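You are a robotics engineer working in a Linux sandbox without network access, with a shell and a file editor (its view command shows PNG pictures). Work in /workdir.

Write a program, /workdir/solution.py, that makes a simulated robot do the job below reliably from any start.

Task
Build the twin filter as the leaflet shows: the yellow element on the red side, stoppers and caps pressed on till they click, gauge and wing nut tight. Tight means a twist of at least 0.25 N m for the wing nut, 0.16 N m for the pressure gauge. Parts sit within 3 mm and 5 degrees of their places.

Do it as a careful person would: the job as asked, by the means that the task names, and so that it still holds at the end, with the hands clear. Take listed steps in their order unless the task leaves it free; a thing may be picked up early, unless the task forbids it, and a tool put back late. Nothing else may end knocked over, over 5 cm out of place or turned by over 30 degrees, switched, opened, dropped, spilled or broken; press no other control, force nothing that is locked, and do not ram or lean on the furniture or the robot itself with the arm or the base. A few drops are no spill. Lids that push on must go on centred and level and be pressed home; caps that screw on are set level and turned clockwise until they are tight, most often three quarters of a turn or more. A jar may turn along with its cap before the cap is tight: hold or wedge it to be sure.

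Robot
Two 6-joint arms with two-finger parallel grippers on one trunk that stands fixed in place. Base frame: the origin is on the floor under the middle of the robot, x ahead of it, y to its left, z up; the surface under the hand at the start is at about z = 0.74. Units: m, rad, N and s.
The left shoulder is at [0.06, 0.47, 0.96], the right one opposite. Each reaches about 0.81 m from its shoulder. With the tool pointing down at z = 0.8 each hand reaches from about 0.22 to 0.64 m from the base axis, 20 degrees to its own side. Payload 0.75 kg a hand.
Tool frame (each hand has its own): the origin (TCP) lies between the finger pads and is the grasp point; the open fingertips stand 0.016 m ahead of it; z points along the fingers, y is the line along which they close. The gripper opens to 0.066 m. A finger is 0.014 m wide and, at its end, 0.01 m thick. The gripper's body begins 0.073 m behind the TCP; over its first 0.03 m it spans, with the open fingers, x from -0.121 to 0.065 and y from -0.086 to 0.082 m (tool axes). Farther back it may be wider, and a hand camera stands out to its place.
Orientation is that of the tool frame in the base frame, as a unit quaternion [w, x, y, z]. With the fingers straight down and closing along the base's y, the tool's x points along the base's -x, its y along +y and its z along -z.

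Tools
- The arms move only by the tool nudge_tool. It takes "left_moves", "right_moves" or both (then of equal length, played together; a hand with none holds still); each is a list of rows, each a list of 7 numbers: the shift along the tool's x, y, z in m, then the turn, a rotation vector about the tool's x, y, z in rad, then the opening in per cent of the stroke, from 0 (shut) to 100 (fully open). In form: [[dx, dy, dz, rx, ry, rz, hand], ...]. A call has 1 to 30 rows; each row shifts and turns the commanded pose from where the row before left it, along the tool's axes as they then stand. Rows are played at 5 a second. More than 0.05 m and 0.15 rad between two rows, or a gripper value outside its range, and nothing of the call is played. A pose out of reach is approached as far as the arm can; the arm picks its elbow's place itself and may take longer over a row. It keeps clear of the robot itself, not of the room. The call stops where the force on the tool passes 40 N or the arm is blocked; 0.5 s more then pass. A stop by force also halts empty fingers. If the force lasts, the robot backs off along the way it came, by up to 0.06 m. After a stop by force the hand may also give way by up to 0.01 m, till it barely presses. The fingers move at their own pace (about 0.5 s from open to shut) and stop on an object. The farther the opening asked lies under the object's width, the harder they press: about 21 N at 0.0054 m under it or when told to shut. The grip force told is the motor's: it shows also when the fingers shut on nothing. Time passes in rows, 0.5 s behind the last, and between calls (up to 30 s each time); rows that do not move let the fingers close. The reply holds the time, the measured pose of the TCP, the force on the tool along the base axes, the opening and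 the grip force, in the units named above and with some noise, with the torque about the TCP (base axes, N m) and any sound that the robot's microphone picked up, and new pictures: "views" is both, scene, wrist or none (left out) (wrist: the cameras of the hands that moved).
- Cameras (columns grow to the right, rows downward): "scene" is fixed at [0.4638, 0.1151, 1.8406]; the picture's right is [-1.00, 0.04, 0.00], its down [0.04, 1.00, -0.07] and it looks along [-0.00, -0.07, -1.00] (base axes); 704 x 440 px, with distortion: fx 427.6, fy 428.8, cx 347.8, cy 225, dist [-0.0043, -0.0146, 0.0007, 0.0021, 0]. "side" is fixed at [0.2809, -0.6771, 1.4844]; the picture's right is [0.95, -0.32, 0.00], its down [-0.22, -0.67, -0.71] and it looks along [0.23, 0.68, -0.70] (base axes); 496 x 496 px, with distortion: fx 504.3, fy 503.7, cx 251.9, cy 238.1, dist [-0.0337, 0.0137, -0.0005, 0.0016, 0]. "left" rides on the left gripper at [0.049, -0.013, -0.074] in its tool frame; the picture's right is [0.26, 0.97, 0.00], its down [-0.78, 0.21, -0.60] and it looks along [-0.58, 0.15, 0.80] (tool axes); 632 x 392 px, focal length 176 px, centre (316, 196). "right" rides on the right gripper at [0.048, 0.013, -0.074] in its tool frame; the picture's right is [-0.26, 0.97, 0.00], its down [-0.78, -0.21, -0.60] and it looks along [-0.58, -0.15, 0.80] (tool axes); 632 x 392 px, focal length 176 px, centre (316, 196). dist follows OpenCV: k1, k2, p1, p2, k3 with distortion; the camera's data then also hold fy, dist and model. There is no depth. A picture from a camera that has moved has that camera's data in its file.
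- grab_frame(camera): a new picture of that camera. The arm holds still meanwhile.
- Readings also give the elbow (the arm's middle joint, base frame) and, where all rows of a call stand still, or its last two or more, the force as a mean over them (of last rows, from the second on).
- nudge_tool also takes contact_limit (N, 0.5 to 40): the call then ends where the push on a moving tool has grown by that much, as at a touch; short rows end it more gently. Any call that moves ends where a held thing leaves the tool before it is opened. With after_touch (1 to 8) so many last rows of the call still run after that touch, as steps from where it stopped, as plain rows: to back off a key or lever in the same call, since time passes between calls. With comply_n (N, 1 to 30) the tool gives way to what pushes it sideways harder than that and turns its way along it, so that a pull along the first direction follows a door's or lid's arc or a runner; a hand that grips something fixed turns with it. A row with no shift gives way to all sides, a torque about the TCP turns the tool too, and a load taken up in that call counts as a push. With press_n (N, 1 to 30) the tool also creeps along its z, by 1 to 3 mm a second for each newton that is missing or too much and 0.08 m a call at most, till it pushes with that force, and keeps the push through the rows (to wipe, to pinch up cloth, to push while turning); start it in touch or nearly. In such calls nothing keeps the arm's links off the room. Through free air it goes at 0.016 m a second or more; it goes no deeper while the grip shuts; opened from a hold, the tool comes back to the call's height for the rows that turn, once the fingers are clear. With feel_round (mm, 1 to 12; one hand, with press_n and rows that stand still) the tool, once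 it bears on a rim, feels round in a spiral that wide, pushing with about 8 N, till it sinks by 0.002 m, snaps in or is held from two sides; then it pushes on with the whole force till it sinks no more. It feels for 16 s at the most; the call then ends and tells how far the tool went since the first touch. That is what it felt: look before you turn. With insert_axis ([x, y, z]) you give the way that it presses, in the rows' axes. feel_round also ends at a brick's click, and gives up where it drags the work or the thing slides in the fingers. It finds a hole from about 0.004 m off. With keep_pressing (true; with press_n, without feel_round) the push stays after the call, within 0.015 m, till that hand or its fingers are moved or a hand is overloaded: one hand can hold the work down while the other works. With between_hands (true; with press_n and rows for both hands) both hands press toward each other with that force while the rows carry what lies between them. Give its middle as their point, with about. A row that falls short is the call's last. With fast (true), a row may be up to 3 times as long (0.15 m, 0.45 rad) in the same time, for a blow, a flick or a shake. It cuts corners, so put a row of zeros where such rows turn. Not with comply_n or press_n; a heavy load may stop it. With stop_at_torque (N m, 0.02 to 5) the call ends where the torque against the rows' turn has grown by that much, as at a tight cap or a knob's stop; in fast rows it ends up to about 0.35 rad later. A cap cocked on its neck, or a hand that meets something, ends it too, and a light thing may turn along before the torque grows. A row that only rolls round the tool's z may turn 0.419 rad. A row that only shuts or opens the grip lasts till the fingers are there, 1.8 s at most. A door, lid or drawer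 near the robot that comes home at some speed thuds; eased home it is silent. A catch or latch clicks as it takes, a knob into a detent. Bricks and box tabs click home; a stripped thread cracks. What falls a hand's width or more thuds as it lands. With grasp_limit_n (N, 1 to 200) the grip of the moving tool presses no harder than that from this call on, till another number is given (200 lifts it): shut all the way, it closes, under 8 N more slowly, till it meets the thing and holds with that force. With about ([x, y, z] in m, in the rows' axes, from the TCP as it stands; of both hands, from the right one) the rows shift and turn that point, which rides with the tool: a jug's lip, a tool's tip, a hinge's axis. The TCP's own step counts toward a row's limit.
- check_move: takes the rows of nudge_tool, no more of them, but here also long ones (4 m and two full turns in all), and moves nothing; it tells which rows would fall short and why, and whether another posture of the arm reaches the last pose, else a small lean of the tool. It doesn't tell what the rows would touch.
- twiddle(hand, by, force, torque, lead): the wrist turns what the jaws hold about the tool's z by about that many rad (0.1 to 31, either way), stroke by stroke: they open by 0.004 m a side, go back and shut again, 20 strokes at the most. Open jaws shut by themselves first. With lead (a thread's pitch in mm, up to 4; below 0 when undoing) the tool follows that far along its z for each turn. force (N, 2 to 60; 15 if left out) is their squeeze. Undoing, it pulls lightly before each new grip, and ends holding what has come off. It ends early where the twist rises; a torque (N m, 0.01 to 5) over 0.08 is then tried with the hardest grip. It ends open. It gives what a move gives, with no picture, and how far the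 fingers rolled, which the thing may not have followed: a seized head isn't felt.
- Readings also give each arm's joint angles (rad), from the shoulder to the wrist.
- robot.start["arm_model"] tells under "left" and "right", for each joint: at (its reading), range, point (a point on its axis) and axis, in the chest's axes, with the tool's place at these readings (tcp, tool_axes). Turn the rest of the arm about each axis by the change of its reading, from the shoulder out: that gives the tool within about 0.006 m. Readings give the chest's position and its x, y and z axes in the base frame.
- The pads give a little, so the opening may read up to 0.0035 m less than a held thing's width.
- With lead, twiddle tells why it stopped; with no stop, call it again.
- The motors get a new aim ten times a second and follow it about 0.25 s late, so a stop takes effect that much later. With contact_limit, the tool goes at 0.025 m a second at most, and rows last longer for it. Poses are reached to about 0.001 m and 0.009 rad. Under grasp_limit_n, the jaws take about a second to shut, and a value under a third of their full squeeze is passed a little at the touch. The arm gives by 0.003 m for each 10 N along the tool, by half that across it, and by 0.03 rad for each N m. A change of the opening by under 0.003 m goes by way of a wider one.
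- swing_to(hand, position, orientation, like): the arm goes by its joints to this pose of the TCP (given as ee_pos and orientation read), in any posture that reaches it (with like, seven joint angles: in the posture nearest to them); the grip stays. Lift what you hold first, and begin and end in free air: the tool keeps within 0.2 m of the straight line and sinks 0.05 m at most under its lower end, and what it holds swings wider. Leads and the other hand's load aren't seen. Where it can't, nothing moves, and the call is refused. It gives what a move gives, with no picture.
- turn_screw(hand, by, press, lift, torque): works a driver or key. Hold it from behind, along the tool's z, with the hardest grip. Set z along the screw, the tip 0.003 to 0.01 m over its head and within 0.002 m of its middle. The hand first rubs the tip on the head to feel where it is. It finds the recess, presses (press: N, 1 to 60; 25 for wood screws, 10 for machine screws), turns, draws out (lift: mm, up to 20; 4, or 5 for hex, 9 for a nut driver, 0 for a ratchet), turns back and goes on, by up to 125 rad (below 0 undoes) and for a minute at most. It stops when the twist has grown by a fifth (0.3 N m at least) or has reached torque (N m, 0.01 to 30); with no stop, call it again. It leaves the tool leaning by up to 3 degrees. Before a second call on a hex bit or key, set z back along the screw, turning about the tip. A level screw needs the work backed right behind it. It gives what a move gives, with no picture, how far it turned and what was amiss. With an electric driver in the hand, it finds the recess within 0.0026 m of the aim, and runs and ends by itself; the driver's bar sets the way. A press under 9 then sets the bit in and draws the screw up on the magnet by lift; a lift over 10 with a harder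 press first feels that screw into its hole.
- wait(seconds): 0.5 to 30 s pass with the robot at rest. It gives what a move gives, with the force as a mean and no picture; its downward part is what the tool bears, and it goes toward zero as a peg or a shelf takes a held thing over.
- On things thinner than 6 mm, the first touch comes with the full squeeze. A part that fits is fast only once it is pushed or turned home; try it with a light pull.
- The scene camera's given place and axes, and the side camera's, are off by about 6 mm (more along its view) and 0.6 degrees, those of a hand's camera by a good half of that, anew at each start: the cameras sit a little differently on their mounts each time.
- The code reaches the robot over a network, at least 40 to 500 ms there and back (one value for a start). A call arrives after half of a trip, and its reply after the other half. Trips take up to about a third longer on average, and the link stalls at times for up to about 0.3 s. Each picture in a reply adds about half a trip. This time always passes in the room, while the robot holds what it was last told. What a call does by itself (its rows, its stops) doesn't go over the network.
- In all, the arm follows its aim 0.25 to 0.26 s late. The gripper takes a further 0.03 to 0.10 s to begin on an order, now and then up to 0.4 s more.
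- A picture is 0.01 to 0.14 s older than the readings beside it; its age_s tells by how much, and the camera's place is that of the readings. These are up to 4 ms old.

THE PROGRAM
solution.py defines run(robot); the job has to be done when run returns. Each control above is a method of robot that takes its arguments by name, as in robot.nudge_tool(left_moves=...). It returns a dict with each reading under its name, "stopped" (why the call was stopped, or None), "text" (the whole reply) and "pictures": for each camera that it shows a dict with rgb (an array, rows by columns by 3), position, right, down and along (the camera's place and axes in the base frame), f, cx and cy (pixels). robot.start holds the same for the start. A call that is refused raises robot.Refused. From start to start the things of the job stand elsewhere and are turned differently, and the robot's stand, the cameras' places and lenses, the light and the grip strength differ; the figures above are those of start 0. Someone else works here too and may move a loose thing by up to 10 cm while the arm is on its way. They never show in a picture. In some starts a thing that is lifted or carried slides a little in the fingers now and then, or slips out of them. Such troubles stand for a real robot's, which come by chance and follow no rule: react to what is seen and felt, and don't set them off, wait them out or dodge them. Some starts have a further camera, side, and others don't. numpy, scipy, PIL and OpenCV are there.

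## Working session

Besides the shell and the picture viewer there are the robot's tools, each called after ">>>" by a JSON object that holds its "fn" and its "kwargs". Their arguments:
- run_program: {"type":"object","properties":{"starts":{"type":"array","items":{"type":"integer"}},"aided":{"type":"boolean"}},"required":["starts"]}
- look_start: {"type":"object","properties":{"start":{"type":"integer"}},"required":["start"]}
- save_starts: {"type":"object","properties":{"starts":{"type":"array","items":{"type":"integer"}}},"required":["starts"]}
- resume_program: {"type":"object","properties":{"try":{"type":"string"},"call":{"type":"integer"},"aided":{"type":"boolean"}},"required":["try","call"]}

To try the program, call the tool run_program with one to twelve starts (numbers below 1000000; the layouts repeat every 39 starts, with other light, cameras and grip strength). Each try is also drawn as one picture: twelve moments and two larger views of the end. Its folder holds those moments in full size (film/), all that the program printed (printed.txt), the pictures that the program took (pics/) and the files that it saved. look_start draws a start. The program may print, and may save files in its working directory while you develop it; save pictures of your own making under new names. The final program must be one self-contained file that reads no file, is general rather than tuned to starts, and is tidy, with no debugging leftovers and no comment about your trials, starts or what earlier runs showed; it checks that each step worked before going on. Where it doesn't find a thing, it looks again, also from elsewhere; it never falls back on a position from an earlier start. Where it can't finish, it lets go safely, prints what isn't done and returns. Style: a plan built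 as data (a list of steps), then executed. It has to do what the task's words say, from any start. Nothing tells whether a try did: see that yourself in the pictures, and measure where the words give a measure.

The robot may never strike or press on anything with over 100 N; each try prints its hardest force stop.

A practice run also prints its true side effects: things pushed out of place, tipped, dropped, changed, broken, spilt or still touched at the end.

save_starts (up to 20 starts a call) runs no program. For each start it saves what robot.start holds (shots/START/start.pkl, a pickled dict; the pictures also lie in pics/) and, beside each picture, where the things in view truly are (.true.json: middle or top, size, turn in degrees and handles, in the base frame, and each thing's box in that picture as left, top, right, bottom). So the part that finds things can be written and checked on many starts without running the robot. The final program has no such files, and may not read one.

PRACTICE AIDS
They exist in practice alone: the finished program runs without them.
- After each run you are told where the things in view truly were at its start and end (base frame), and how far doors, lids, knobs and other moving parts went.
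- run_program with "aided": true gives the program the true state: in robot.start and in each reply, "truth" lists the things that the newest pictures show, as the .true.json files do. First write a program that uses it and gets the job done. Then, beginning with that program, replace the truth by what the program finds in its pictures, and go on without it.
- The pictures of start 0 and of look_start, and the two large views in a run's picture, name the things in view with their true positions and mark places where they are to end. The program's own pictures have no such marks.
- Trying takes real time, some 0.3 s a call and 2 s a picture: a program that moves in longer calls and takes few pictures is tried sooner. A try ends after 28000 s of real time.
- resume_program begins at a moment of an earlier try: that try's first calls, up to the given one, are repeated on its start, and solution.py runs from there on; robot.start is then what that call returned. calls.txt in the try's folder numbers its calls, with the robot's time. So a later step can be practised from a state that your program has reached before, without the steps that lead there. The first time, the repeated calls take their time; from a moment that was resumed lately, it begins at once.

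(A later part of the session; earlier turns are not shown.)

```bash
cd /workdir; grep -v "cal score" runs/010_start26/log.txt | cut -c1-230 | sed 's/ w \[[^]]*\] \[[^]]*\]//'; grep -v "cal score" runs/010_start31/log.txt | cut -c1-260 | sed 's/ w \[[^]]*\] \[[^]]*\]//' | grep -v "hover\|  to "
```

```text
[46 155s] base vs truth [-0.15  1.21  0.    0.    0.    0.12]
[46 155s] STEP screw in the pressure gauge right 1.6
[46 155s]   grasp 0 lean 20 az 20 cost 1.6
[49 166s]   sight 0.71 157 [ 1.4   1.85  0.21  0.08 -0.06  0.  ] sd [0.27 0.25 0.38]
[49 166s]   grasp 0 lean 20 az 20 cost 1.6
[51 169s]   sight 0.78 144 [ 0.12  0.28 -0.37 -0.16  0.15  0.  ] sd [0.25 0.23 0.24]
[51 169s]   grasp 0 lean 20 az 20 cost 1.7
[57 178s]   at grasp miss 1.6 [ 1.56  1.39  4.7   0.58 -0.27 -0.06] [ 0.59 -0.05  0.45  0.21 -0.07 -0.02]
[59 180s]   gripped 38.2 force 32.9
[61 183s]   held 0.78/0.79 117 [ 0.94 -0.66  0.37  0.15  0.19 -0.06] loose [ 0.97 -0.68  0.38  0.18  0.25 -0.08] op 38.2
[63 190s]   held 0.78/0.78 118 [ 0.91 -0.7   0.44  0.22  0.17 -0.09] loose [ 0.94 -0.73  0.45  0.26  0.23 -0.11] op 38.2
[63 190s]   base 0.59 349 [ 0.58  0.15 -0.07 -0.06  0.06 -0.3 ] sd [0.1  0.09 0.15]
[64 192s]     hover at [ 0.4  0.  14.2  0. ] lag [ 0. -1. -2.  0.  3. -0.] op 38.2 true [ 0.6 -0.7 15.2] tilt 0 yaw 123.0 base [0.331, 0.036] -102.0
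[65 193s]     hover at [ 0.1  0.1 13.8  0. ] lag [ 0.  1. -1. -0.  1.  0.] op 38.2 true [ 0.6 -0.7 14.2] tilt 0 yaw 123.0 base [0.331, 0.036] -102.0
[66 194s]   held 0.78/0.78 117 [ 0.92 -0.71  0.44  0.22  0.2  -0.09] loose [ 0.96 -0.73  0.44  0.26  0.27 -0.11] op 38.2
[66 194s]   base 0.57 350 [-0.1   0.71  0.67 -0.03  0.07  0.02] sd [0.1  0.09 0.14]
[67 196s]     hover at [ 0.9 -0.3 10.3  0.2] lag [-0. -1. -1.  1. -2. -2.] op 38.2 true [ 0.6 -0.7 12.2] tilt 0 yaw 123.0 base [0.331, 0.036] -102.0
[68 197s]     hover at [-0.2  1.  11.2  0.2] lag [-0. -1.  1.  4.  1. -3.] op 38.2 true [-0.5  0.1 13.2] tilt 1 yaw 123.0 base [0.331, 0.036] -102.0
[69 199s]     hover at [ 0.2 -0.6 12.   0.2] lag [ 0.  1.  1. -2. -2. -2.] op 38.2 true [ 0.8 -1.6 13.2] tilt 0 yaw 123.0 base [0.331, 0.036] -102.0
[70 200s]     to 8 at [0.1 0.2 8.  0.2] lag [-1. -1.  1.  7. -1. -4.] op 38.2 true [-0.3 -0.9  9.2] tilt 1 yaw 123.0 base [0.331, 0.036] -102.0
[71 201s]     to 6 at [-0.   0.2  4.5  0.1] lag [ 0. -3.  3. -0. -1. -2.] op 38.2 true [ 0.6 -0.7  6.2] tilt 0 yaw 122.0 base [0.331, 0.036] -102.0
[72 202s]     to 2 at [-0.   0.2  4.5  0.1] lag [ 1.  2.  4. -2. -8.  2.] op 38.2 true [ 0.6 -0.7  6.2] tilt 0 yaw 122.0 base [0.331, 0.036] -102.0
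[73 204s]     to -0 at [0.5 0.1 3.9 0.2] lag [  1.   7.   3.  -2. -14.   4.] op 38.2 true [ 0.6 -0.7  6.2] tilt 0 yaw 122.0 base [0.331, 0.036] -102.0
[74 210s] TEXT ['stopped in row 14 (right hand): the torque grew by the amount asked; the commanded pose is now the measured one']
[74 210s]   STOP the right arm was stopped: stopped in row 14 (right hand): the torque grew by the amount asked; the commanded pose is now the measured one
[74 210s]     stroke 0 110 deg got 55.9 tq -0.16 at [1.  0.3 4.7 0.5] lag [-2. 31.  9.  3. -3.  0.] op 38.2 true [ 0.6 -0.7  5.2] tilt 0 yaw 66.0 base [0.331, 0.036] -102.0
[75 211s]     fine 55 behind 0.5 tq -0.09 at [1.  1.2 5.  0.6] lag [ 7. 15. -0.  8.  6. 22.] op 38.2 true [ 0.6 -0.7  5.2] tilt 0 yaw 67.0 base [0.331, 0.036] -102.0
[76 212s]     fine 60 behind 0.9 tq 0.16 at [ 2.4 -0.9  5.2  1.1] lag [  7.  23. -14.   0.  14.  30.] op 38.2 true [0.4 0.3 5.2] tilt 0 yaw 63.0 base [0.329, 0.035] -102.0
[77 214s]     fine 65 behind 0.7 tq 0.11 at [ 3.2 -1.5  3.9  1.1] lag [  6.  24. -21.   4.  16.  23.] op 38.2 true [0.4 0.3 5.2] tilt 0 yaw 58.0 base [0.329, 0.035] -102.0
[78 215s]     fine 70 behind 0.3 tq 0.07 at [ 2.9 -1.5  4.4  1.2] lag [  6.  22. -14.   3.   9.  19.] op 38.2 true [0.4 0.3 5.2] tilt 0 yaw 52.0 base [0.329, 0.035] -102.0
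[79 216s]     fine 75 behind 0.5 tq 0.12 at [ 2.8 -1.4  4.8  1.2] lag [  6.  26. -21.   6.  15.  18.] op 38.2 true [0.4 0.3 5.2] tilt 0 yaw 47.0 base [0.329, 0.035] -102.0
[80 218s]     fine 80 behind 0.2 tq 0.14 at [ 2.  -1.5  4.6  1.2] lag [  6.  20. -10.   6.   6.  15.] op 38.2 true [-0.5  0.1  5.2] tilt 0 yaw 42.0 base [0.329, 0.036] -102.0
[81 219s]     fine 85 behind 0.7 tq 0.15 at [ 1.8 -2.5  4.1  1.1] lag [  3.  24. -20.   9.  14.  16.] op 38.2 true [-0.3 -0.9  5.2] tilt 0 yaw 37.0 base [0.329, 0.036] -102.0
[82 220s]     fine 90 behind 0.7 tq 0.10 at [ 0.8 -3.   4.7  1.1] lag [  2.  22. -14.   9.  10.  15.] op 38.2 true [-0.5  0.1  5.2] tilt 0 yaw 32.0 base [0.328, 0.037] -102.0
[83 222s]     fine 95 behind 0.6 tq 0.14 at [ 0.7 -3.4  4.9  1.2] lag [  2.  23. -15.   7.  10.  14.] op 38.2 true [0.1 0.1 5.2] tilt 0 yaw 27.0 base [0.328, 0.037] -103.0
[84 223s]     fine 100 behind 1.1 tq 0.16 at [ 0.3 -3.3  5.1  1. ] lag [ -0.  29. -29.  12.  20.  15.] op 38.2 true [ 0.3 -0.9  5.2] tilt 0 yaw 23.0 base [0.328, 0.038] -103.0
[85 224s]     fine 105 behind 0.7 tq 0.15 at [-0.2 -3.6  4.5  1.4] lag [  2.  26. -23.   4.  16.  13.] op 38.2 true [0.1 0.1 5.2] tilt 0 yaw 18.0 base [0.327, 0.038] -103.0
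[86 226s]     fine 110 behind 0.8 tq 0.17 at [-0.5 -4.1  5.1  1.3] lag [  1.  28. -26.   4.  16.  12.] op 38.2 true [-0.9 -0.1  5.2] tilt 0 yaw 12.0 base [0.327, 0.038] -103.0
[89 229s]   regrip base 0.65 part 0.75 [ 0.39 -0.42  1.88  0.16  0.03 -0.  ] h 5.3
[89 229s]   next grip 40 run 105 lean 20
[96 244s]   regripped 38.7 [-0.08  1.74  1.26 -0.03 -0.09  0.01]
[97 245s]     fine 0 behind 0.1 tq -0.03 at [-1.4  0.1  6.9  0.1] lag [-0.  6. 12.  3.  6.  2.] op 38.7 true [0.1 0.1 5.2] tilt 0 yaw 13.0 base [0.327, 0.038] -103.0
[98 246s]     fine 5 behind 0.5 tq 0.07 at [-0.5 -0.2  7.   0.1] lag [ 0. 10.  5.  3. 10. 11.] op 38.7 true [0.1 0.1 5.2] tilt 0 yaw 8.0 base [0.327, 0.038] -103.0
[99 248s]     fine 10 behind 0.4 tq 0.10 at [-0.8 -0.5  7.1  0.2] lag [-0.  9.  6.  5.  9.  9.] op 38.7 true [0.1 0.1 5.2] tilt 0 yaw 3.0 base [0.327, 0.038] -103.0
[100 249s]     fine 15 behind 0.3 tq 0.09 at [-0.3 -0.2  6.8  0.1] lag [-1. 10.  4. 10. 10.  4.] op 38.7 true [-0.9 -0.1  5.2] tilt 0 yaw -2.0 base [0.327, 0.037] -103.0
[101 250s]     fine 20 behind 0.1 tq 0.08 at [-0.5  0.1  7.1  0.3] lag [-0. 11.  2. 14. 11.  0.] op 38.7 true [-0.9 -0.1  5.2] tilt 0 yaw -7.0 base [0.327, 0.037] -103.0
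[102 252s]     fine 25 behind 0.1 tq 0.10 at [-0.4 -0.6  6.9  0.2] lag [0. 8. 9. 8. 2. 7.] op 38.7 true [-0.9 -0.1  5.2] tilt 0 yaw -12.0 base [0.327, 0.037] -103.0
[103 253s]     fine 30 behind 0.1 tq 0.09 at [-0.2  0.2  7.   0.1] lag [ 1.  9.  6. 12.  5.  6.] op 38.7 true [-0.9 -0.1  5.2] tilt 0 yaw -17.0 base [0.327, 0.037] -103.0
[104 254s]     fine 35 behind -0.2 tq 0.07 at [-0.1  0.3  6.4  0.2] lag [ 0.  9.  3. 19.  7. -5.] op 38.7 true [0.1 0.1 5.2] tilt 0 yaw -22.0 base [0.327, 0.037] -103.0
[105 256s]     fine 40 behind -0.5 tq 0.14 at [-0.3 -0.4  6.8  0.3] lag [ 1.  8.  8. 14.  2. -5.] op 38.7 true [-0.9 -0.1  5.2] tilt 0 yaw -27.0 base [0.327, 0.037] -103.0
[106 257s]     fine 45 behind -0.4 tq 0.08 at [-0.1  0.1  7.1  0.4] lag [ 2. 11.  2. 16.  7. -4.] op 38.7 true [0.1 0.1 5.2] tilt 0 yaw -32.0 base [0.327, 0.037] -103.0
[107 258s]     fine 50 behind -0.3 tq 0.10 at [-0.   0.1  6.7  0.4] lag [ 1. 12. -1. 21. 10. -6.] op 38.7 true [0.1 0.1 5.2] tilt 0 yaw -37.0 base [0.327, 0.037] -103.0
[108 260s]     fine 55 behind -0.4 tq 0.09 at [-0.1  0.3  6.6  0.5] lag [ 3. 12. -0. 18.  8. -4.] op 38.7 true [0.1 0.1 5.2] tilt 0 yaw -42.0 base [0.327, 0.037] -103.0
[109 261s]     fine 60 behind 0.5 tq 0.12 at [-0.  -0.4  6.6  0.5] lag [  2.  17. -10.  19.  18.   7.] op 38.7 true [0.1 0.1 5.2] tilt 0 yaw -46.0 base [0.327, 0.037] -103.0
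[110 262s]     fine 65 behind 0.3 tq 0.16 at [-0.1 -0.5  6.6  0.6] lag [  1.  17. -11.  21.  18.   4.] op 38.7 true [0.1 0.1 5.2] tilt 0 yaw -52.0 base [0.327, 0.037] -103.0
[111 264s]     fine 70 behind 0.0 tq 0.16 at [0.2 0.  6.5 0.6] lag [ 3. 17. -9. 19. 14.  1.] op 38.7 true [0.1 0.1 5.2] tilt 0 yaw -57.0 base [0.327, 0.037] -103.0
[112 265s]     fine 75 behind -0.3 tq 0.15 at [0.  0.6 7.5 0.6] lag [ 3. 17. -8. 21. 11. -4.] op 38.7 true [0.1 0.1 5.2] tilt 0 yaw -62.0 base [0.327, 0.037] -103.0
[113 266s]     fine 80 behind -0.8 tq 0.15 at [0.7 0.3 6.7 0.4] lag [ 3.  9.  5. 20. -4. -9.] op 38.7 true [0.1 0.1 5.2] tilt 0 yaw -68.0 base [0.327, 0.037] -103.0
[114 268s]     fine 85 behind -0.0 tq 0.13 at [0.2 0.1 6.7 0.4] lag [ 2. 16. -9. 23.  9. -1.] op 38.7 true [0.1 0.1 5.2] tilt 0 yaw -72.0 base [0.327, 0.037] -103.0
[115 269s]     fine 90 behind 0.2 tq 0.15 at [ 0.7 -0.4  6.8  0.5] lag [  1.  22. -20.  21.  15.   1.] op 38.7 true [0.1 0.1 5.2] tilt 0 yaw -77.0 base [0.327, 0.037] -103.0
[116 270s]     fine 95 behind -0.3 tq 0.15 at [ 0.4 -0.1  6.9  0.4] lag [  1.  17. -11.  21.   7.  -5.] op 38.7 true [0.1 0.1 5.2] tilt 0 yaw -82.0 base [0.327, 0.037] -103.0
[117 272s]     fine 100 behind -0.5 tq 0.11 at [ 1.  -0.3  6.4  0.3] lag [  2.  18. -13.  19.   5.  -9.] op 38.7 true [0.1 0.1 5.2] tilt 0 yaw -87.0 base [0.327, 0.037] -103.0
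[118 273s]     fine 105 behind -0.3 tq 0.15 at [ 1.1 -0.   6.2  0.3] lag [  2.  23. -24.  18.  11.  -7.] op 38.7 true [0.1 0.1 5.2] tilt 0 yaw -92.0 base [0.327, 0.037] -103.0
[121 277s]   regrip base 0.64 part 0.78 [ 0.4  -0.44  2.03  0.11  0.05 -0.  ] h 5.1
[121 277s]   next grip 40 run 105 lean 20
[128 292s]   regripped 38.6 [ 0.46  0.32  1.37  0.07 -0.22  0.04]
[129 293s]     fine 0 behind -0.1 tq -0.02 at [-0.6 -0.1  6.4  0.1] lag [-1.  8.  6.  5. 10. -3.] op 38.6 true [0.1 0.1 5.2] tilt 0 yaw -92.0 base [0.327, 0.037] -103.0
[130 294s]     fine 5 behind 0.0 tq 0.04 at [-0.1 -0.3  6.1  0.3] lag [-2.  5. 12.  9. -1. -2.] op 38.6 true [0.1 0.1 5.2] tilt 0 yaw -97.0 base [0.327, 0.037] -103.0
[131 296s]     fine 10 behind 0.2 tq 0.04 at [ 0.1 -0.1  6.3  0.1] lag [-1.  9.  5. 10.  8.  2.] op 38.6 true [0.1 0.1 5.2] tilt 0 yaw -102.0 base [0.327, 0.037] -103.0
[132 297s]     fine 15 behind -0.0 tq 0.09 at [-0.2 -0.1  6.3  0.2] lag [-1.  9.  4. 13. 10. -4.] op 38.6 true [0.1 0.1 5.2] tilt 0 yaw -107.0 base [0.327, 0.037] -103.0
[133 298s]     fine 20 behind 0.1 tq 0.06 at [-0.  -0.9  6.2  0.2] lag [-1.  7.  8.  7.  3.  4.] op 38.6 true [0.1 0.1 5.2] tilt 0 yaw -112.0 base [0.327, 0.037] -103.0
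[134 300s]     fine 25 behind 0.2 tq 0.11 at [-0.7 -0.3  6.7  0.2] lag [ 0. 10.  3. 12. 11.  4.] op 38.6 true [0.1 0.1 5.2] tilt 0 yaw -117.0 base [0.327, 0.037] -103.0
[135 301s]     fine 30 behind 0.1 tq 0.08 at [-0.1 -0.2  6.   0.4] lag [ 2.  7. 10.  7.  2. 10.] op 38.5 true [0.1 0.1 5.2] tilt 0 yaw -122.0 base [0.327, 0.037] -103.0
[136 302s]     fine 35 behind 0.1 tq 0.12 at [-0.2 -0.5  5.9  0.3] lag [ 0. 11. -1. 16. 13. -0.] op 38.5 true [0.1 0.1 5.2] tilt 0 yaw -126.0 base [0.327, 0.037] -103.0
[137 304s]     fine 40 behind -0.0 tq 0.15 at [-0.5 -0.   6.2  0.4] lag [ 2.  8.  6. 12.  6.  5.] op 38.5 true [0.1 0.1 5.2] tilt 0 yaw -131.0 base [0.327, 0.037] -103.0
[138 305s]     fine 45 behind -0.2 tq 0.16 at [-0.4 -1.1  6.3  0.3] lag [-0.  8.  6. 16.  4. -2.] op 38.5 true [0.1 0.1 5.2] tilt 0 yaw -137.0 base [0.327, 0.037] -103.0
[139 306s]     fine 50 behind -0.2 tq 0.12 at [ 0.2 -0.6  5.4  0.2] lag [ 0.  9.  1. 20.  8. -4.] op 38.5 true [0.1 0.1 5.2] tilt 0 yaw -142.0 base [0.327, 0.037] -103.0
[140 308s]     fine 55 behind -0.4 tq 0.16 at [-0.2 -1.   5.5  0.4] lag [ 0.  7.  7. 17.  1. -4.] op 38.5 true [0.1 0.1 5.2] tilt 0 yaw -147.0 base [0.327, 0.037] -103.0
[141 309s]     fine 60 behind -0.7 tq 0.18 at [-0.3 -1.   5.5  0.5] lag [ 1.  4. 12. 16. -4. -7.] op 38.5 true [0.1 0.1 5.2] tilt 0 yaw -152.0 base [0.327, 0.037] -103.0
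[142 310s]     fine 65 behind -0.1 tq 0.12 at [-0.3 -0.4  5.7  0.4] lag [ 1. 11. -1. 21.  9. -1.] op 38.5 true [0.1 0.1 5.2] tilt 0 yaw -156.0 base [0.327, 0.037] -103.0
[143 312s]     fine 70 behind -0.5 tq 0.16 at [-0.9 -0.8  6.5  0.4] lag [ 1.  8.  9. 19. -0. -6.] op 38.5 true [0.1 0.1 5.2] tilt 0 yaw -162.0 base [0.327, 0.037] -103.0
[144 313s]     fine 75 behind -0.1 tq 0.16 at [-0.8 -0.8  5.9  0.4] lag [-1. 11. -1. 25.  9. -5.] op 38.5 true [0.1 0.1 5.2] tilt 0 yaw -166.0 base [0.327, 0.037] -103.0
[145 314s]     fine 80 behind -0.3 tq 0.17 at [-0.7 -1.4  5.5  0.6] lag [ 1. 10.  2. 18.  5. -5.] op 38.5 true [0.1 0.1 5.2] tilt 0 yaw -172.0 base [0.327, 0.037] -103.0
[146 316s]     fine 85 behind -0.6 tq 0.11 at [-0.7 -1.1  5.8  0.6] lag [ 1.  7.  8. 17. -1. -8.] op 38.5 true [0.1 0.1 5.2] tilt 0 yaw -177.0 base [0.327, 0.037] -103.0
[147 317s]     fine 90 behind -0.2 tq 0.17 at [-0.8 -1.3  5.8  0.7] lag [ 2. 10.  3. 14.  4. -1.] op 38.5 true [0.1 0.1 4.2] tilt 0 yaw 179.0 base [0.327, 0.037] -103.0
[148 318s]     fine 95 behind -0.2 tq 0.15 at [-0.5 -0.6  5.7  0.5] lag [ 1. 13. -5. 19.  8. -4.] op 38.5 true [0.1 0.1 4.2] tilt 0 yaw 174.0 base [0.327, 0.037] -103.0
[149 320s]     fine 100 behind -0.3 tq 0.12 at [-0.5 -0.9  5.6  0.7] lag [ 2. 14. -6. 14.  7. -5.] op 38.5 true [0.1 0.1 4.2] tilt 0 yaw 169.0 base [0.327, 0.037] -103.0
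[150 321s]     fine 105 behind -0.2 tq 0.10 at [-0.7 -0.4  5.7  0.5] lag [ 2. 10.  1. 17.  3. -2.] op 38.5 true [0.1 0.1 4.2] tilt 0 yaw 164.0 base [0.327, 0.037] -103.0
[152 324s]     released at [ 0.8 -5.5  2.7  0.3] lag [-2. -4. -0. -0. -0. -9.] op 48.2 true [0.1 0.1 4.2] tilt 0 yaw 163.0 base [0.327, 0.037] -103.0
[154 328s]   DONE screw in the pressure gauge true [0.1 0.1 4.2] tilt 0 yaw 163.0 base [0.327, 0.037] -103.0
[44 156s] base vs truth [-4.11  3.41  0.    0.    0.    0.47]
[44 156s] STEP screw in the pressure gauge right 1.0
[44 156s]   grasp 0 lean -10 az 14 cost 1.0
[46 163s]   sight 0.71 149 [ 1.66 -0.12 -0.24 -0.07 -0.27  0.  ] sd [0.25 0.25 0.47]
[46 163s]   grasp 0 lean -10 az 14 cost 1.0
[48 166s]   sight 0.77 147 [-0.46 -0.02 -0.25  0.04 -0.08  0.  ] sd [0.23 0.25 0.31]
[48 166s]   grasp 0 lean -10 az 14 cost 1.0
[51 171s]   at grasp miss 0.8 [ 0.8  -0.24  2.6  -0.04 -0.    0.01] [ 1.09 -0.09  0.61 -0.03 -0.06 -0.11]
[53 174s]   gripped 38.3 force 29.9
[55 177s]   held 0.84/0.84 135 [ 0.06 -0.08 -0.04  0.01  0.22 -0.  ] loose [ 0.12 -0.11 -0.04  0.07  0.33  0.01] op 38.3
[57 185s]   held 0.84/0.84 135 [ 0.   -0.05 -0.05 -0.03  0.2  -0.01] loose [ 0.06 -0.06 -0.05 -0.01  0.3  -0.  ] op 38.3
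[57 185s]   base 0.60 464 [ 0.25  0.43 -0.5  -0.07  0.1  -0.15] sd [0.08 0.08 0.14]
[60 189s]   held 0.83/0.83 135 [ 0.   -0.04 -0.05 -0.05  0.2  -0.01] loose [ 0.06 -0.05 -0.06 -0.03  0.31 -0.01] op 38.3
[60 189s]   base 0.58 438 [ 0.18 -0.24 -0.31 -0.05  0.1  -0.01] sd [0.08 0.08 0.12]
[66 199s] TEXT ['stopped in row 6 (right hand): the torque grew by the amount asked; the commanded pose is now the measured one']
[66 199s]   STOP the right arm was stopped: stopped in row 6 (right hand): the torque grew by the amount asked; the commanded pose is now the measured one
[66 199s]     stroke 0 60 deg got 12.7 tq -0.11 at [-0.6 -0.3  4.9  0.3] lag [ 4. 28.  9. -1. -1.  1.] op 38.3 true [-0.3 -0.5  6.2] tilt 0 yaw 113.0 base [0.39, -0.164] 81.0
[67 201s]     fine 10 behind 1.3 tq -0.13 at [-0.3 -0.3  5.5  0.6] lag [ -5.  21.  15. -25.  -7.  12.] op 38.3 true [-0.3 -0.5  6.2] tilt 0 yaw 117.0 base [0.39, -0.164] 81.0
[68 202s]     fine 15 behind 1.7 tq 0.05 at [-0.9 -0.8  5.9  1. ] lag [ -7.  22.  15. -16.  -7.  11.] op 38.3 true [-0.3 -0.5  6.2] tilt 0 yaw 113.0 base [0.39, -0.164] 81.0
[69 203s]     fine 20 behind 2.0 tq 0.04 at [-0.8 -1.4  6.2  1.3] lag [ -9.  21.  18. -11.  -8.  11.] op 38.3 true [-0.3 -0.5  6.2] tilt 0 yaw 108.0 base [0.39, -0.164] 81.0
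[70 205s]     fine 25 behind 2.0 tq 0.07 at [-1.2 -0.9  5.5  1.2] lag [ -8.  20.  18. -13.  -9.  13.] op 38.3 true [-0.3 -0.5  6.2] tilt 0 yaw 103.0 base [0.39, -0.164] 81.0
[71 206s]     fine 30 behind 1.4 tq -0.01 at [-1.5 -0.9  5.8  1.2] lag [ -7.  23.  14. -15.  -4.   4.] op 38.3 true [ 0.7 -0.3  5.2] tilt 0 yaw 97.0 base [0.39, -0.165] 81.0
[72 207s]     fine 35 behind 2.1 tq 0.09 at [-1.4 -0.9  5.9  1. ] lag [ -6.  21.  17. -17.  -7.  19.] op 38.3 true [-0.3 -0.5  5.2] tilt 0 yaw 93.0 base [0.39, -0.165] 81.0
[73 209s]     fine 40 behind 1.8 tq 0.09 at [-1.8 -0.6  5.2  1. ] lag [ -5.  18.  19. -17. -10.  14.] op 38.3 true [-0.3 -0.5  5.2] tilt 0 yaw 88.0 base [0.39, -0.165] 81.0
[74 210s]     fine 45 behind 1.5 tq 0.00 at [-2.8 -0.7  5.2  1. ] lag [ -3.  23.  10. -17.  -0.  11.] op 38.3 true [ 0.7 -0.3  5.2] tilt 0 yaw 82.0 base [0.39, -0.166] 81.0
[75 212s]     fine 50 behind 1.9 tq 0.03 at [-2.9 -0.9  5.7  1. ] lag [ -2.  21.  16. -16.  -8.  18.] op 38.3 true [-0.3 -0.5  5.2] tilt 0 yaw 78.0 base [0.39, -0.166] 81.0
[76 213s]     fine 55 behind 2.0 tq 0.12 at [-2.6 -0.7  5.7  0.8] lag [ -2.  21.  16. -18.  -6.  23.] op 38.3 true [-0.3 -0.5  5.2] tilt 0 yaw 73.0 base [0.39, -0.166] 81.0
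[77 214s]     fine 60 behind 3.1 tq 0.46 at [-2.8 -0.1  5.1  1. ] lag [ -2.  18.  20. -15. -12.  40.] op 38.3 true [-0.3 -0.5  5.2] tilt 0 yaw 69.0 base [0.39, -0.166] 81.0
[80 218s]   regrip base 0.66 part 0.87 [ 0.01 -0.1   0.03  0.04  0.   -0.  ] h 5.5
[80 218s]   next grip 40 run 150 lean -20
[87 235s]   regripped 38.8 [ 0.13  0.11  1.61  0.05 -0.13  0.19]
[88 237s]     fine 0 behind -0.7 tq 0.11 at [ 0.5 -0.5  7.   0.7] lag [  6.  22.  11.  23. -19.  -1.] op 38.8 true [-0.3 -0.5  5.2] tilt 0 yaw 68.0 base [0.39, -0.166] 81.0
[89 238s]     fine 5 behind -0.8 tq 0.11 at [0.6 0.  6.4 0.9] lag [  7.  18.  16.  14. -25.  -1.] op 38.8 true [-0.3 -0.5  5.2] tilt 0 yaw 63.0 base [0.39, -0.166] 81.0
[90 240s]     fine 10 behind -0.5 tq 0.10 at [ 1.3 -0.1  6.7  0.9] lag [  6.  21.  12.  11. -20.   3.] op 38.8 true [-0.3 -0.5  5.2] tilt 0 yaw 58.0 base [0.39, -0.166] 81.0
[91 241s]     fine 15 behind -0.2 tq 0.13 at [ 0.8 -0.2  6.7  0.9] lag [  5.  24.   6.   8. -15.   6.] op 38.8 true [-0.3 -0.5  5.2] tilt 0 yaw 53.0 base [0.39, -0.166] 81.0
[92 242s]     fine 20 behind -0.2 tq 0.03 at [ 0.7 -0.4  7.   0.8] lag [  5.  22.  11.   3. -21.   5.] op 38.8 true [-0.3 -0.5  5.2] tilt 0 yaw 48.0 base [0.39, -0.166] 81.0
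[93 244s]     fine 25 behind -0.1 tq 0.10 at [ 0.6 -0.8  6.9  0.6] lag [  4.  21.  13.   1. -22.   5.] op 38.8 true [-0.3 -0.5  5.2] tilt 0 yaw 43.0 base [0.39, -0.166] 81.0
[94 245s]     fine 30 behind 0.4 tq 0.03 at [ 0.4 -0.7  6.4  0.4] lag [  2.  20.  11.   0. -20.   9.] op 38.8 true [-0.3 -0.5  5.2] tilt 0 yaw 39.0 base [0.39, -0.166] 81.0
[95 246s]     fine 35 behind 0.7 tq 0.09 at [ 0.7 -0.6  6.8  0.5] lag [  1.  22.   9.  -5. -19.  13.] op 38.8 true [-0.3 -0.5  5.2] tilt 0 yaw 34.0 base [0.39, -0.166] 81.0
[96 248s]     fine 40 behind 0.6 tq 0.08 at [ 1.  -0.8  7.4  0.6] lag [  1.  23.  10. -11. -19.  13.] op 38.8 true [-0.3 -0.5  5.2] tilt 0 yaw 29.0 base [0.39, -0.166] 81.0
[97 249s]     fine 45 behind 0.8 tq 0.15 at [ 0.8 -0.8  7.   0.6] lag [ -1.  26.   4. -12. -12.  12.] op 38.8 true [-0.3 -0.5  5.2] tilt 0 yaw 24.0 base [0.39, -0.166] 81.0
[98 250s]     fine 50 behind 1.4 tq 0.09 at [ 0.8 -0.4  6.3  0.4] lag [ -6.  21.  10.  -9. -18.  16.] op 38.8 true [-0.3 -0.5  5.2] tilt 0 yaw 20.0 base [0.39, -0.166] 81.0
[99 252s]     fine 55 behind 1.7 tq 0.11 at [ 0.2 -1.   6.2  0.6] lag [ -6.  22.  10. -10. -16.  18.] op 38.8 true [-0.3 -0.5  5.2] tilt 0 yaw 15.0 base [0.39, -0.166] 81.0
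[100 253s]     fine 60 behind 1.8 tq 0.14 at [ 0.  -1.4  6.6  0.7] lag [ -7.  20.  15. -10. -21.  17.] op 38.8 true [-0.3 -0.5  5.2] tilt 0 yaw 11.0 base [0.39, -0.166] 81.0
[101 254s]     fine 65 behind 1.7 tq 0.10 at [ 0.4 -0.9  6.6  0.9] lag [ -9.  22.  11. -14. -17.  12.] op 38.8 true [-0.3 -0.5  5.2] tilt 0 yaw 5.0 base [0.39, -0.166] 81.0
[102 256s]     fine 70 behind 1.5 tq 0.12 at [ 0.3 -1.3  6.4  1.2] lag [ -9.  25.   6. -17.  -9.   9.] op 38.8 true [-0.3 -0.5  5.2] tilt 0 yaw 0.0 base [0.39, -0.166] 81.0
[103 257s]     fine 75 behind 1.6 tq 0.08 at [-0.1 -1.4  6.3  1.1] lag [ -8.  23.  10. -21. -12.  10.] op 38.8 true [-0.3 -0.5  5.2] tilt 0 yaw -5.0 base [0.39, -0.166] 81.0
[104 259s]     fine 80 behind 1.9 tq 0.16 at [ 0.3 -1.1  6.6  1.5] lag [-13.  24.  11. -18. -11.   8.] op 38.8 true [-0.5  0.5  5.2] tilt 0 yaw -9.0 base [0.391, -0.166] 81.0
[105 260s]     fine 85 behind 2.0 tq 0.13 at [-0.3 -1.   5.7  1.5] lag [-12.  20.  14. -21. -14.   8.] op 38.8 true [-0.5  0.5  5.2] tilt 0 yaw -14.0 base [0.391, -0.166] 81.0
[106 261s]     fine 90 behind 2.7 tq 0.12 at [-0.1 -1.3  6.4  1.5] lag [-14.  18.  22. -20. -21.  16.] op 38.8 true [-0.5  0.5  5.2] tilt 0 yaw -19.0 base [0.391, -0.166] 81.0
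[107 263s]     fine 95 behind 2.0 tq 0.10 at [-0.5 -1.4  6.   1.8] lag [-14.  21.  16. -21. -11.   4.] op 38.8 true [-0.5  0.5  5.2] tilt 0 yaw -24.0 base [0.391, -0.166] 81.0
[108 264s]     fine 100 behind 2.0 tq 0.11 at [-0.4 -1.6  6.1  2. ] lag [-15.  21.  17. -19. -10.  -1.] op 38.8 true [-0.5  0.5  5.2] tilt 0 yaw -29.0 base [0.391, -0.166] 81.0
[109 265s]     fine 105 behind 1.7 tq 0.11 at [-0.5 -1.7  6.6  2.2] lag [-16.  24.  14. -19.  -5.  -8.] op 38.8 true [-0.5  0.5  5.2] tilt 0 yaw -35.0 base [0.391, -0.166] 81.0
[110 267s]     fine 110 behind 1.6 tq 0.07 at [-0.9 -1.5  6.5  2.3] lag [-16.  27.   9. -20.   1.  -8.] op 38.8 true [-0.5  0.5  5.2] tilt 0 yaw -40.0 base [0.391, -0.166] 81.0
[111 268s]     fine 115 behind 1.6 tq 0.11 at [-0.7 -1.6  6.2  2.2] lag [-16.  24.  15. -20.  -2.  -9.] op 38.8 true [-0.5  0.5  5.2] tilt 0 yaw -45.0 base [0.391, -0.166] 81.0
[112 270s]     fine 120 behind 1.6 tq 0.10 at [-0.7 -0.9  5.9  2.1] lag [-15.  23.  14. -23.  -1.  -8.] op 38.8 true [-0.3 -0.5  5.2] tilt 0 yaw -50.0 base [0.39, -0.166] 81.0
[113 271s]     fine 125 behind 1.8 tq 0.03 at [-1.  -1.5  6.1  2. ] lag [-13.  22.  16. -24.  -2.  -3.] op 38.8 true [-0.3 -0.5  5.2] tilt 0 yaw -55.0 base [0.39, -0.166] 81.0
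[114 272s]     fine 130 behind 1.5 tq 0.06 at [-1.6 -1.8  6.1  1.9] lag [-11.  23.  14. -24.   1.  -6.] op 38.8 true [-0.3 -0.5  5.2] tilt 0 yaw -60.0 base [0.39, -0.166] 81.0
[115 274s]     fine 135 behind 1.7 tq 0.10 at [-2.2 -1.4  5.7  1.9] lag [-10.  21.  16. -22.  -2.  -4.] op 38.8 true [-0.3 -0.5  5.2] tilt 0 yaw -65.0 base [0.39, -0.167] 81.0
[116 275s]     fine 140 behind 1.4 tq 0.10 at [-3.2 -1.   5.1  1.7] lag [ -8.  21.  13. -22.  -0.  -7.] op 38.8 true [-0.3 -0.5  5.2] tilt 0 yaw -70.0 base [0.39, -0.167] 81.0
[117 276s]     fine 145 behind 1.4 tq 0.14 at [-3.9 -0.9  5.8  1.7] lag [ -6.  24.  10. -21.   2.  -5.] op 38.8 true [0.2 0.5 5.2] tilt 0 yaw -75.0 base [0.39, -0.169] 80.0
[118 278s]     fine 150 behind 1.3 tq 0.10 at [-4.3 -0.9  5.6  1.7] lag [ -5.  23.  11. -17.   2.  -8.] op 38.8 true [0.2 0.5 5.2] tilt 0 yaw -80.0 base [0.39, -0.169] 80.0
[119 279s]     fine 155 behind 1.5 tq 0.02 at [-4.4 -0.8  5.5  1.4] lag [ -2.  22.  11. -21.   2.   5.] op 38.8 true [0.2 0.5 5.2] tilt 0 yaw -85.0 base [0.39, -0.169] 80.0
[120 280s]     fine 160 behind 1.3 tq 0.01 at [-3.9 -0.1  5.5  1.3] lag [ -3.  22.  12. -17.   2.  -2.] op 38.8 true [0.2 0.5 5.2] tilt 0 yaw -90.0 base [0.39, -0.169] 80.0
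[121 282s]     fine 165 behind 1.0 tq 0.11 at [-4.8 -0.1  5.4  1.3] lag [ -1.  22.  10. -14.   4.  -5.] op 38.8 true [0.2 0.5 5.2] tilt 0 yaw -96.0 base [0.39, -0.169] 80.0
[124 286s]   regrip base 0.62 part 0.82 [-0.21 -0.19  0.08  0.04 -0.05 -0.  ] h 4.9
[124 286s]   next grip 40 run 150 lean -20
[131 304s]   regripped 38.7 [-1.23 -0.08 -0.7  -0.    0.18  0.16]
[132 306s]     fine 0 behind -0.0 tq 0.02 at [0.3 1.4 4.  0.2] lag [ -1.  23.   7.  15. -22.   0.] op 38.7 true [0.2 0.5 5.2] tilt 0 yaw -96.0 base [0.388, -0.169] 80.0
[133 307s]     fine 5 behind -0.4 tq 0.11 at [-0.   0.9  4.3  0.5] lag [  3.  23.   9.   4. -25.  -1.] op 38.0 true [-0.8  0.3  5.2] tilt 0 yaw -102.0 base [0.388, -0.168] 80.0
[134 308s]     fine 10 behind 0.1 tq 0.07 at [0.5 0.4 4.9 0.6] lag [  2.  24.   8.   1. -22.   7.] op 38.0 true [-0.8  0.3  5.2] tilt 0 yaw -106.0 base [0.388, -0.168] 80.0
[135 310s]     fine 15 behind 0.7 tq 0.06 at [0.6 0.8 4.5 0.3] lag [ -2.  23.   8.   2. -23.  11.] op 38.0 true [-0.8  0.3  5.2] tilt 0 yaw -110.0 base [0.388, -0.168] 80.0
[136 311s]     fine 20 behind 0.5 tq 0.06 at [ 0.3 -0.1  4.7  0.1] lag [ -1.  22.  11.  -2. -24.   7.] op 38.0 true [-0.8  0.3  5.2] tilt 0 yaw -115.0 base [0.388, -0.168] 80.0
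[137 312s]     fine 25 behind 0.9 tq 0.08 at [0.5 0.9 4.  0.2] lag [ -3.  24.   4.  -7. -18.  11.] op 38.0 true [-0.8  0.3  5.2] tilt 0 yaw -120.0 base [0.388, -0.168] 80.0
[138 314s]     fine 30 behind 1.1 tq 0.11 at [0.1 0.5 4.7 0.2] lag [ -3.  25.   6. -10. -21.  14.] op 38.0 true [-0.8  0.3  5.2] tilt 0 yaw -125.0 base [0.388, -0.168] 80.0
[139 315s]     fine 35 behind 1.3 tq 0.11 at [-0.2  0.3  4.5  0.3] lag [ -4.  25.   5. -12. -19.  16.] op 38.0 true [-0.8  0.3  5.2] tilt 0 yaw -130.0 base [0.388, -0.168] 80.0
[140 317s]     fine 40 behind 1.1 tq 0.09 at [ 0.3 -0.5  4.7  0.6] lag [ -6.  26.   6. -14. -16.   9.] op 38.0 true [-0.8  0.3  5.2] tilt 0 yaw -135.0 base [0.388, -0.168] 80.0
[141 318s]     fine 45 behind 1.9 tq 0.10 at [-0.5  0.2  4.1  0.5] lag [ -8.  22.  11. -13. -24.  18.] op 38.0 true [-0.8  0.3  5.2] tilt 0 yaw -139.0 base [0.388, -0.168] 80.0
[142 319s]     fine 50 behind 1.6 tq 0.14 at [-0.5 -0.3  4.4  1. ] lag [ -9.  26.   5. -15. -15.  10.] op 38.0 true [-0.8  0.3  5.2] tilt 0 yaw -144.0 base [0.388, -0.168] 80.0
[143 321s]     fine 55 behind 1.8 tq 0.14 at [-0.3 -0.2  4.1  1. ] lag [-10.  24.   9. -17. -18.  12.] op 38.0 true [-0.8  0.3  5.2] tilt 0 yaw -149.0 base [0.388, -0.168] 80.0
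[144 322s]     fine 60 behind 1.7 tq 0.10 at [-0.3 -0.8  4.6  1.1] lag [ -9.  26.   7. -22. -14.  10.] op 38.0 true [-0.8  0.3  5.2] tilt 0 yaw -154.0 base [0.388, -0.168] 80.0
[145 323s]     fine 65 behind 2.1 tq 0.11 at [-0.6 -0.6  4.1  1.3] lag [-12.  23.  13. -20. -18.  12.] op 38.4 true [-0.8  0.3  5.2] tilt 0 yaw -158.0 base [0.388, -0.168] 80.0
[146 325s]     fine 70 behind 2.1 tq 0.13 at [-0.6 -0.2  4.1  1.4] lag [-13.  24.  11. -23. -16.  10.] op 38.4 true [-0.8  0.3  5.2] tilt 0 yaw -164.0 base [0.388, -0.168] 80.0
[147 326s]     fine 75 behind 2.4 tq 0.14 at [-0.4 -1.   4.6  1.8] lag [-15.  24.  15. -19. -16.  10.] op 38.4 true [-0.8  0.3  5.2] tilt 0 yaw -168.0 base [0.388, -0.168] 80.0
[148 328s]     fine 80 behind 2.1 tq 0.13 at [-1.  -1.1  4.6  2.1] lag [-15.  28.   9. -18.  -8.   2.] op 38.4 true [-0.8  0.3  5.2] tilt 0 yaw -174.0 base [0.388, -0.168] 80.0
[149 329s]     fine 85 behind 2.2 tq 0.14 at [-1.3 -1.2  4.   2.1] lag [-15.  25.  13. -19. -11.   1.] op 38.4 true [-0.8  0.3  4.2] tilt 0 yaw -178.0 base [0.388, -0.168] 80.0
[150 330s]     fine 90 behind 2.2 tq 0.12 at [-1.3 -0.9  4.1  2.1] lag [-16.  24.  15. -19. -12.  -2.] op 38.4 true [-0.8  0.3  4.2] tilt 0 yaw 176.0 base [0.388, -0.168] 80.0
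[151 332s]     fine 95 behind 2.1 tq 0.13 at [-1.4 -1.1  4.2  2.2] lag [-16.  25.  15. -19. -10.  -4.] op 38.4 true [-0.8  0.3  4.2] tilt 0 yaw 171.0 base [0.388, -0.168] 80.0
[152 333s]     fine 100 behind 2.1 tq 0.11 at [-1.7 -0.9  4.   2.4] lag [-17.  28.  10. -18.  -2.  -4.] op 38.3 true [-0.8  0.3  4.2] tilt 0 yaw 166.0 base [0.388, -0.168] 80.0
[153 334s]     fine 105 behind 2.4 tq 0.12 at [-1.4 -0.1  3.5  2. ] lag [-15.  24.  14. -22.  -8.   1.] op 38.3 true [-0.8  0.3  4.2] tilt 0 yaw 162.0 base [0.388, -0.168] 80.0
[154 336s]     fine 110 behind 2.1 tq 0.12 at [-1.9 -0.5  3.4  2.1] lag [-14.  26.   9. -23.   1.  -1.] op 38.3 true [0.2 0.5 4.2] tilt 0 yaw 156.0 base [0.388, -0.169] 80.0
[155 337s]     fine 115 behind 2.3 tq 0.10 at [-1.2 -0.5  3.8  2.1] lag [-15.  25.  14. -22.  -2.   0.] op 38.3 true [0.2 0.5 4.2] tilt 0 yaw 152.0 base [0.388, -0.169] 80.0
[156 338s]     fine 120 behind 2.1 tq 0.15 at [-1.3  0.1  3.6  1.9] lag [-14.  24.  13. -23.  -1.  -1.] op 38.3 true [0.2 0.5 4.2] tilt 0 yaw 146.0 base [0.388, -0.169] 80.0
[157 340s]     fine 125 behind 2.1 tq 0.12 at [-1.6  0.4  3.6  1.7] lag [-12.  23.  14. -24.  -3.   1.] op 38.3 true [0.2 0.5 4.2] tilt 0 yaw 142.0 base [0.388, -0.169] 80.0
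[158 341s]     fine 130 behind 1.7 tq 0.12 at [-2.5  0.3  3.5  1.6] lag [ -9.  23.  12. -23.  -2.  -4.] op 38.3 true [0.2 0.5 4.2] tilt 0 yaw 136.0 base [0.388, -0.169] 80.0
[159 342s]     fine 135 behind 1.9 tq 0.11 at [-1.8  0.5  3.4  1.4] lag [ -9.  22.  14. -25.  -2.   3.] op 38.3 true [0.2 0.5 4.2] tilt 0 yaw 131.0 base [0.388, -0.169] 80.0
[160 344s]     fine 140 behind 1.6 tq 0.13 at [-2.6  1.1  2.9  1.3] lag [ -7.  22.  11. -24.   1.  -1.] op 38.3 true [0.2 0.5 4.2] tilt 0 yaw 126.0 base [0.388, -0.169] 80.0
[161 345s]     fine 145 behind 1.3 tq -0.02 at [-2.7  0.5  3.2  1.1] lag [ -5.  22.  12. -24.   2.  -0.] op 38.3 true [0.2 0.5 4.2] tilt 0 yaw 121.0 base [0.388, -0.169] 80.0
[162 347s]     fine 150 behind 1.6 tq 0.02 at [-2.4  1.   2.9  1.1] lag [ -5.  21.  12. -22.   2.   5.] op 38.3 true [0.2 0.5 4.2] tilt 0 yaw 116.0 base [0.388, -0.169] 80.0
[163 348s]     fine 155 behind 1.4 tq 0.07 at [-2.   1.1  3.3  0.9] lag [ -5.  22.  12. -20.   4.   5.] op 38.3 true [0.2 0.5 4.2] tilt 0 yaw 111.0 base [0.388, -0.169] 80.0
[165 351s]     released at [-7.7  1.8  3.6  1.1] lag [ 0.  1. -2.  2.  2. -5.] op 48.2 true [-0.6 -0.7  4.2] tilt 0 yaw 111.0 base [0.386, -0.168] 80.0
[167 354s]   DONE screw in the pressure gauge true [-0.6 -0.7  4.2] tilt 0 yaw 111.0 base [0.386, -0.168] 80.0
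```

```bash
cd /workdir; ls; wc -l src/*.py dev/*.py
```

```text
dev
pics
runs
shots
solution.py
src
start0
tmp
  107 src/a_geometry.py
  110 src/b_shapes.py
  254 src/c_arm.py
  222 src/d_fitting.py
  160 src/e_parts.py
  120 src/f_space.py
   62 src/g_calibration.py
   93 src/h_grasps.py
  127 src/i_cell.py
   32 dev/ba.py
   23 dev/common.py
  139 dev/probe1.py
   96 dev/probe2.py
   98 dev/rig.py
   44 dev/rig2.py
   33 dev/view.py
   65 dev/x0.py
 1785 total
```

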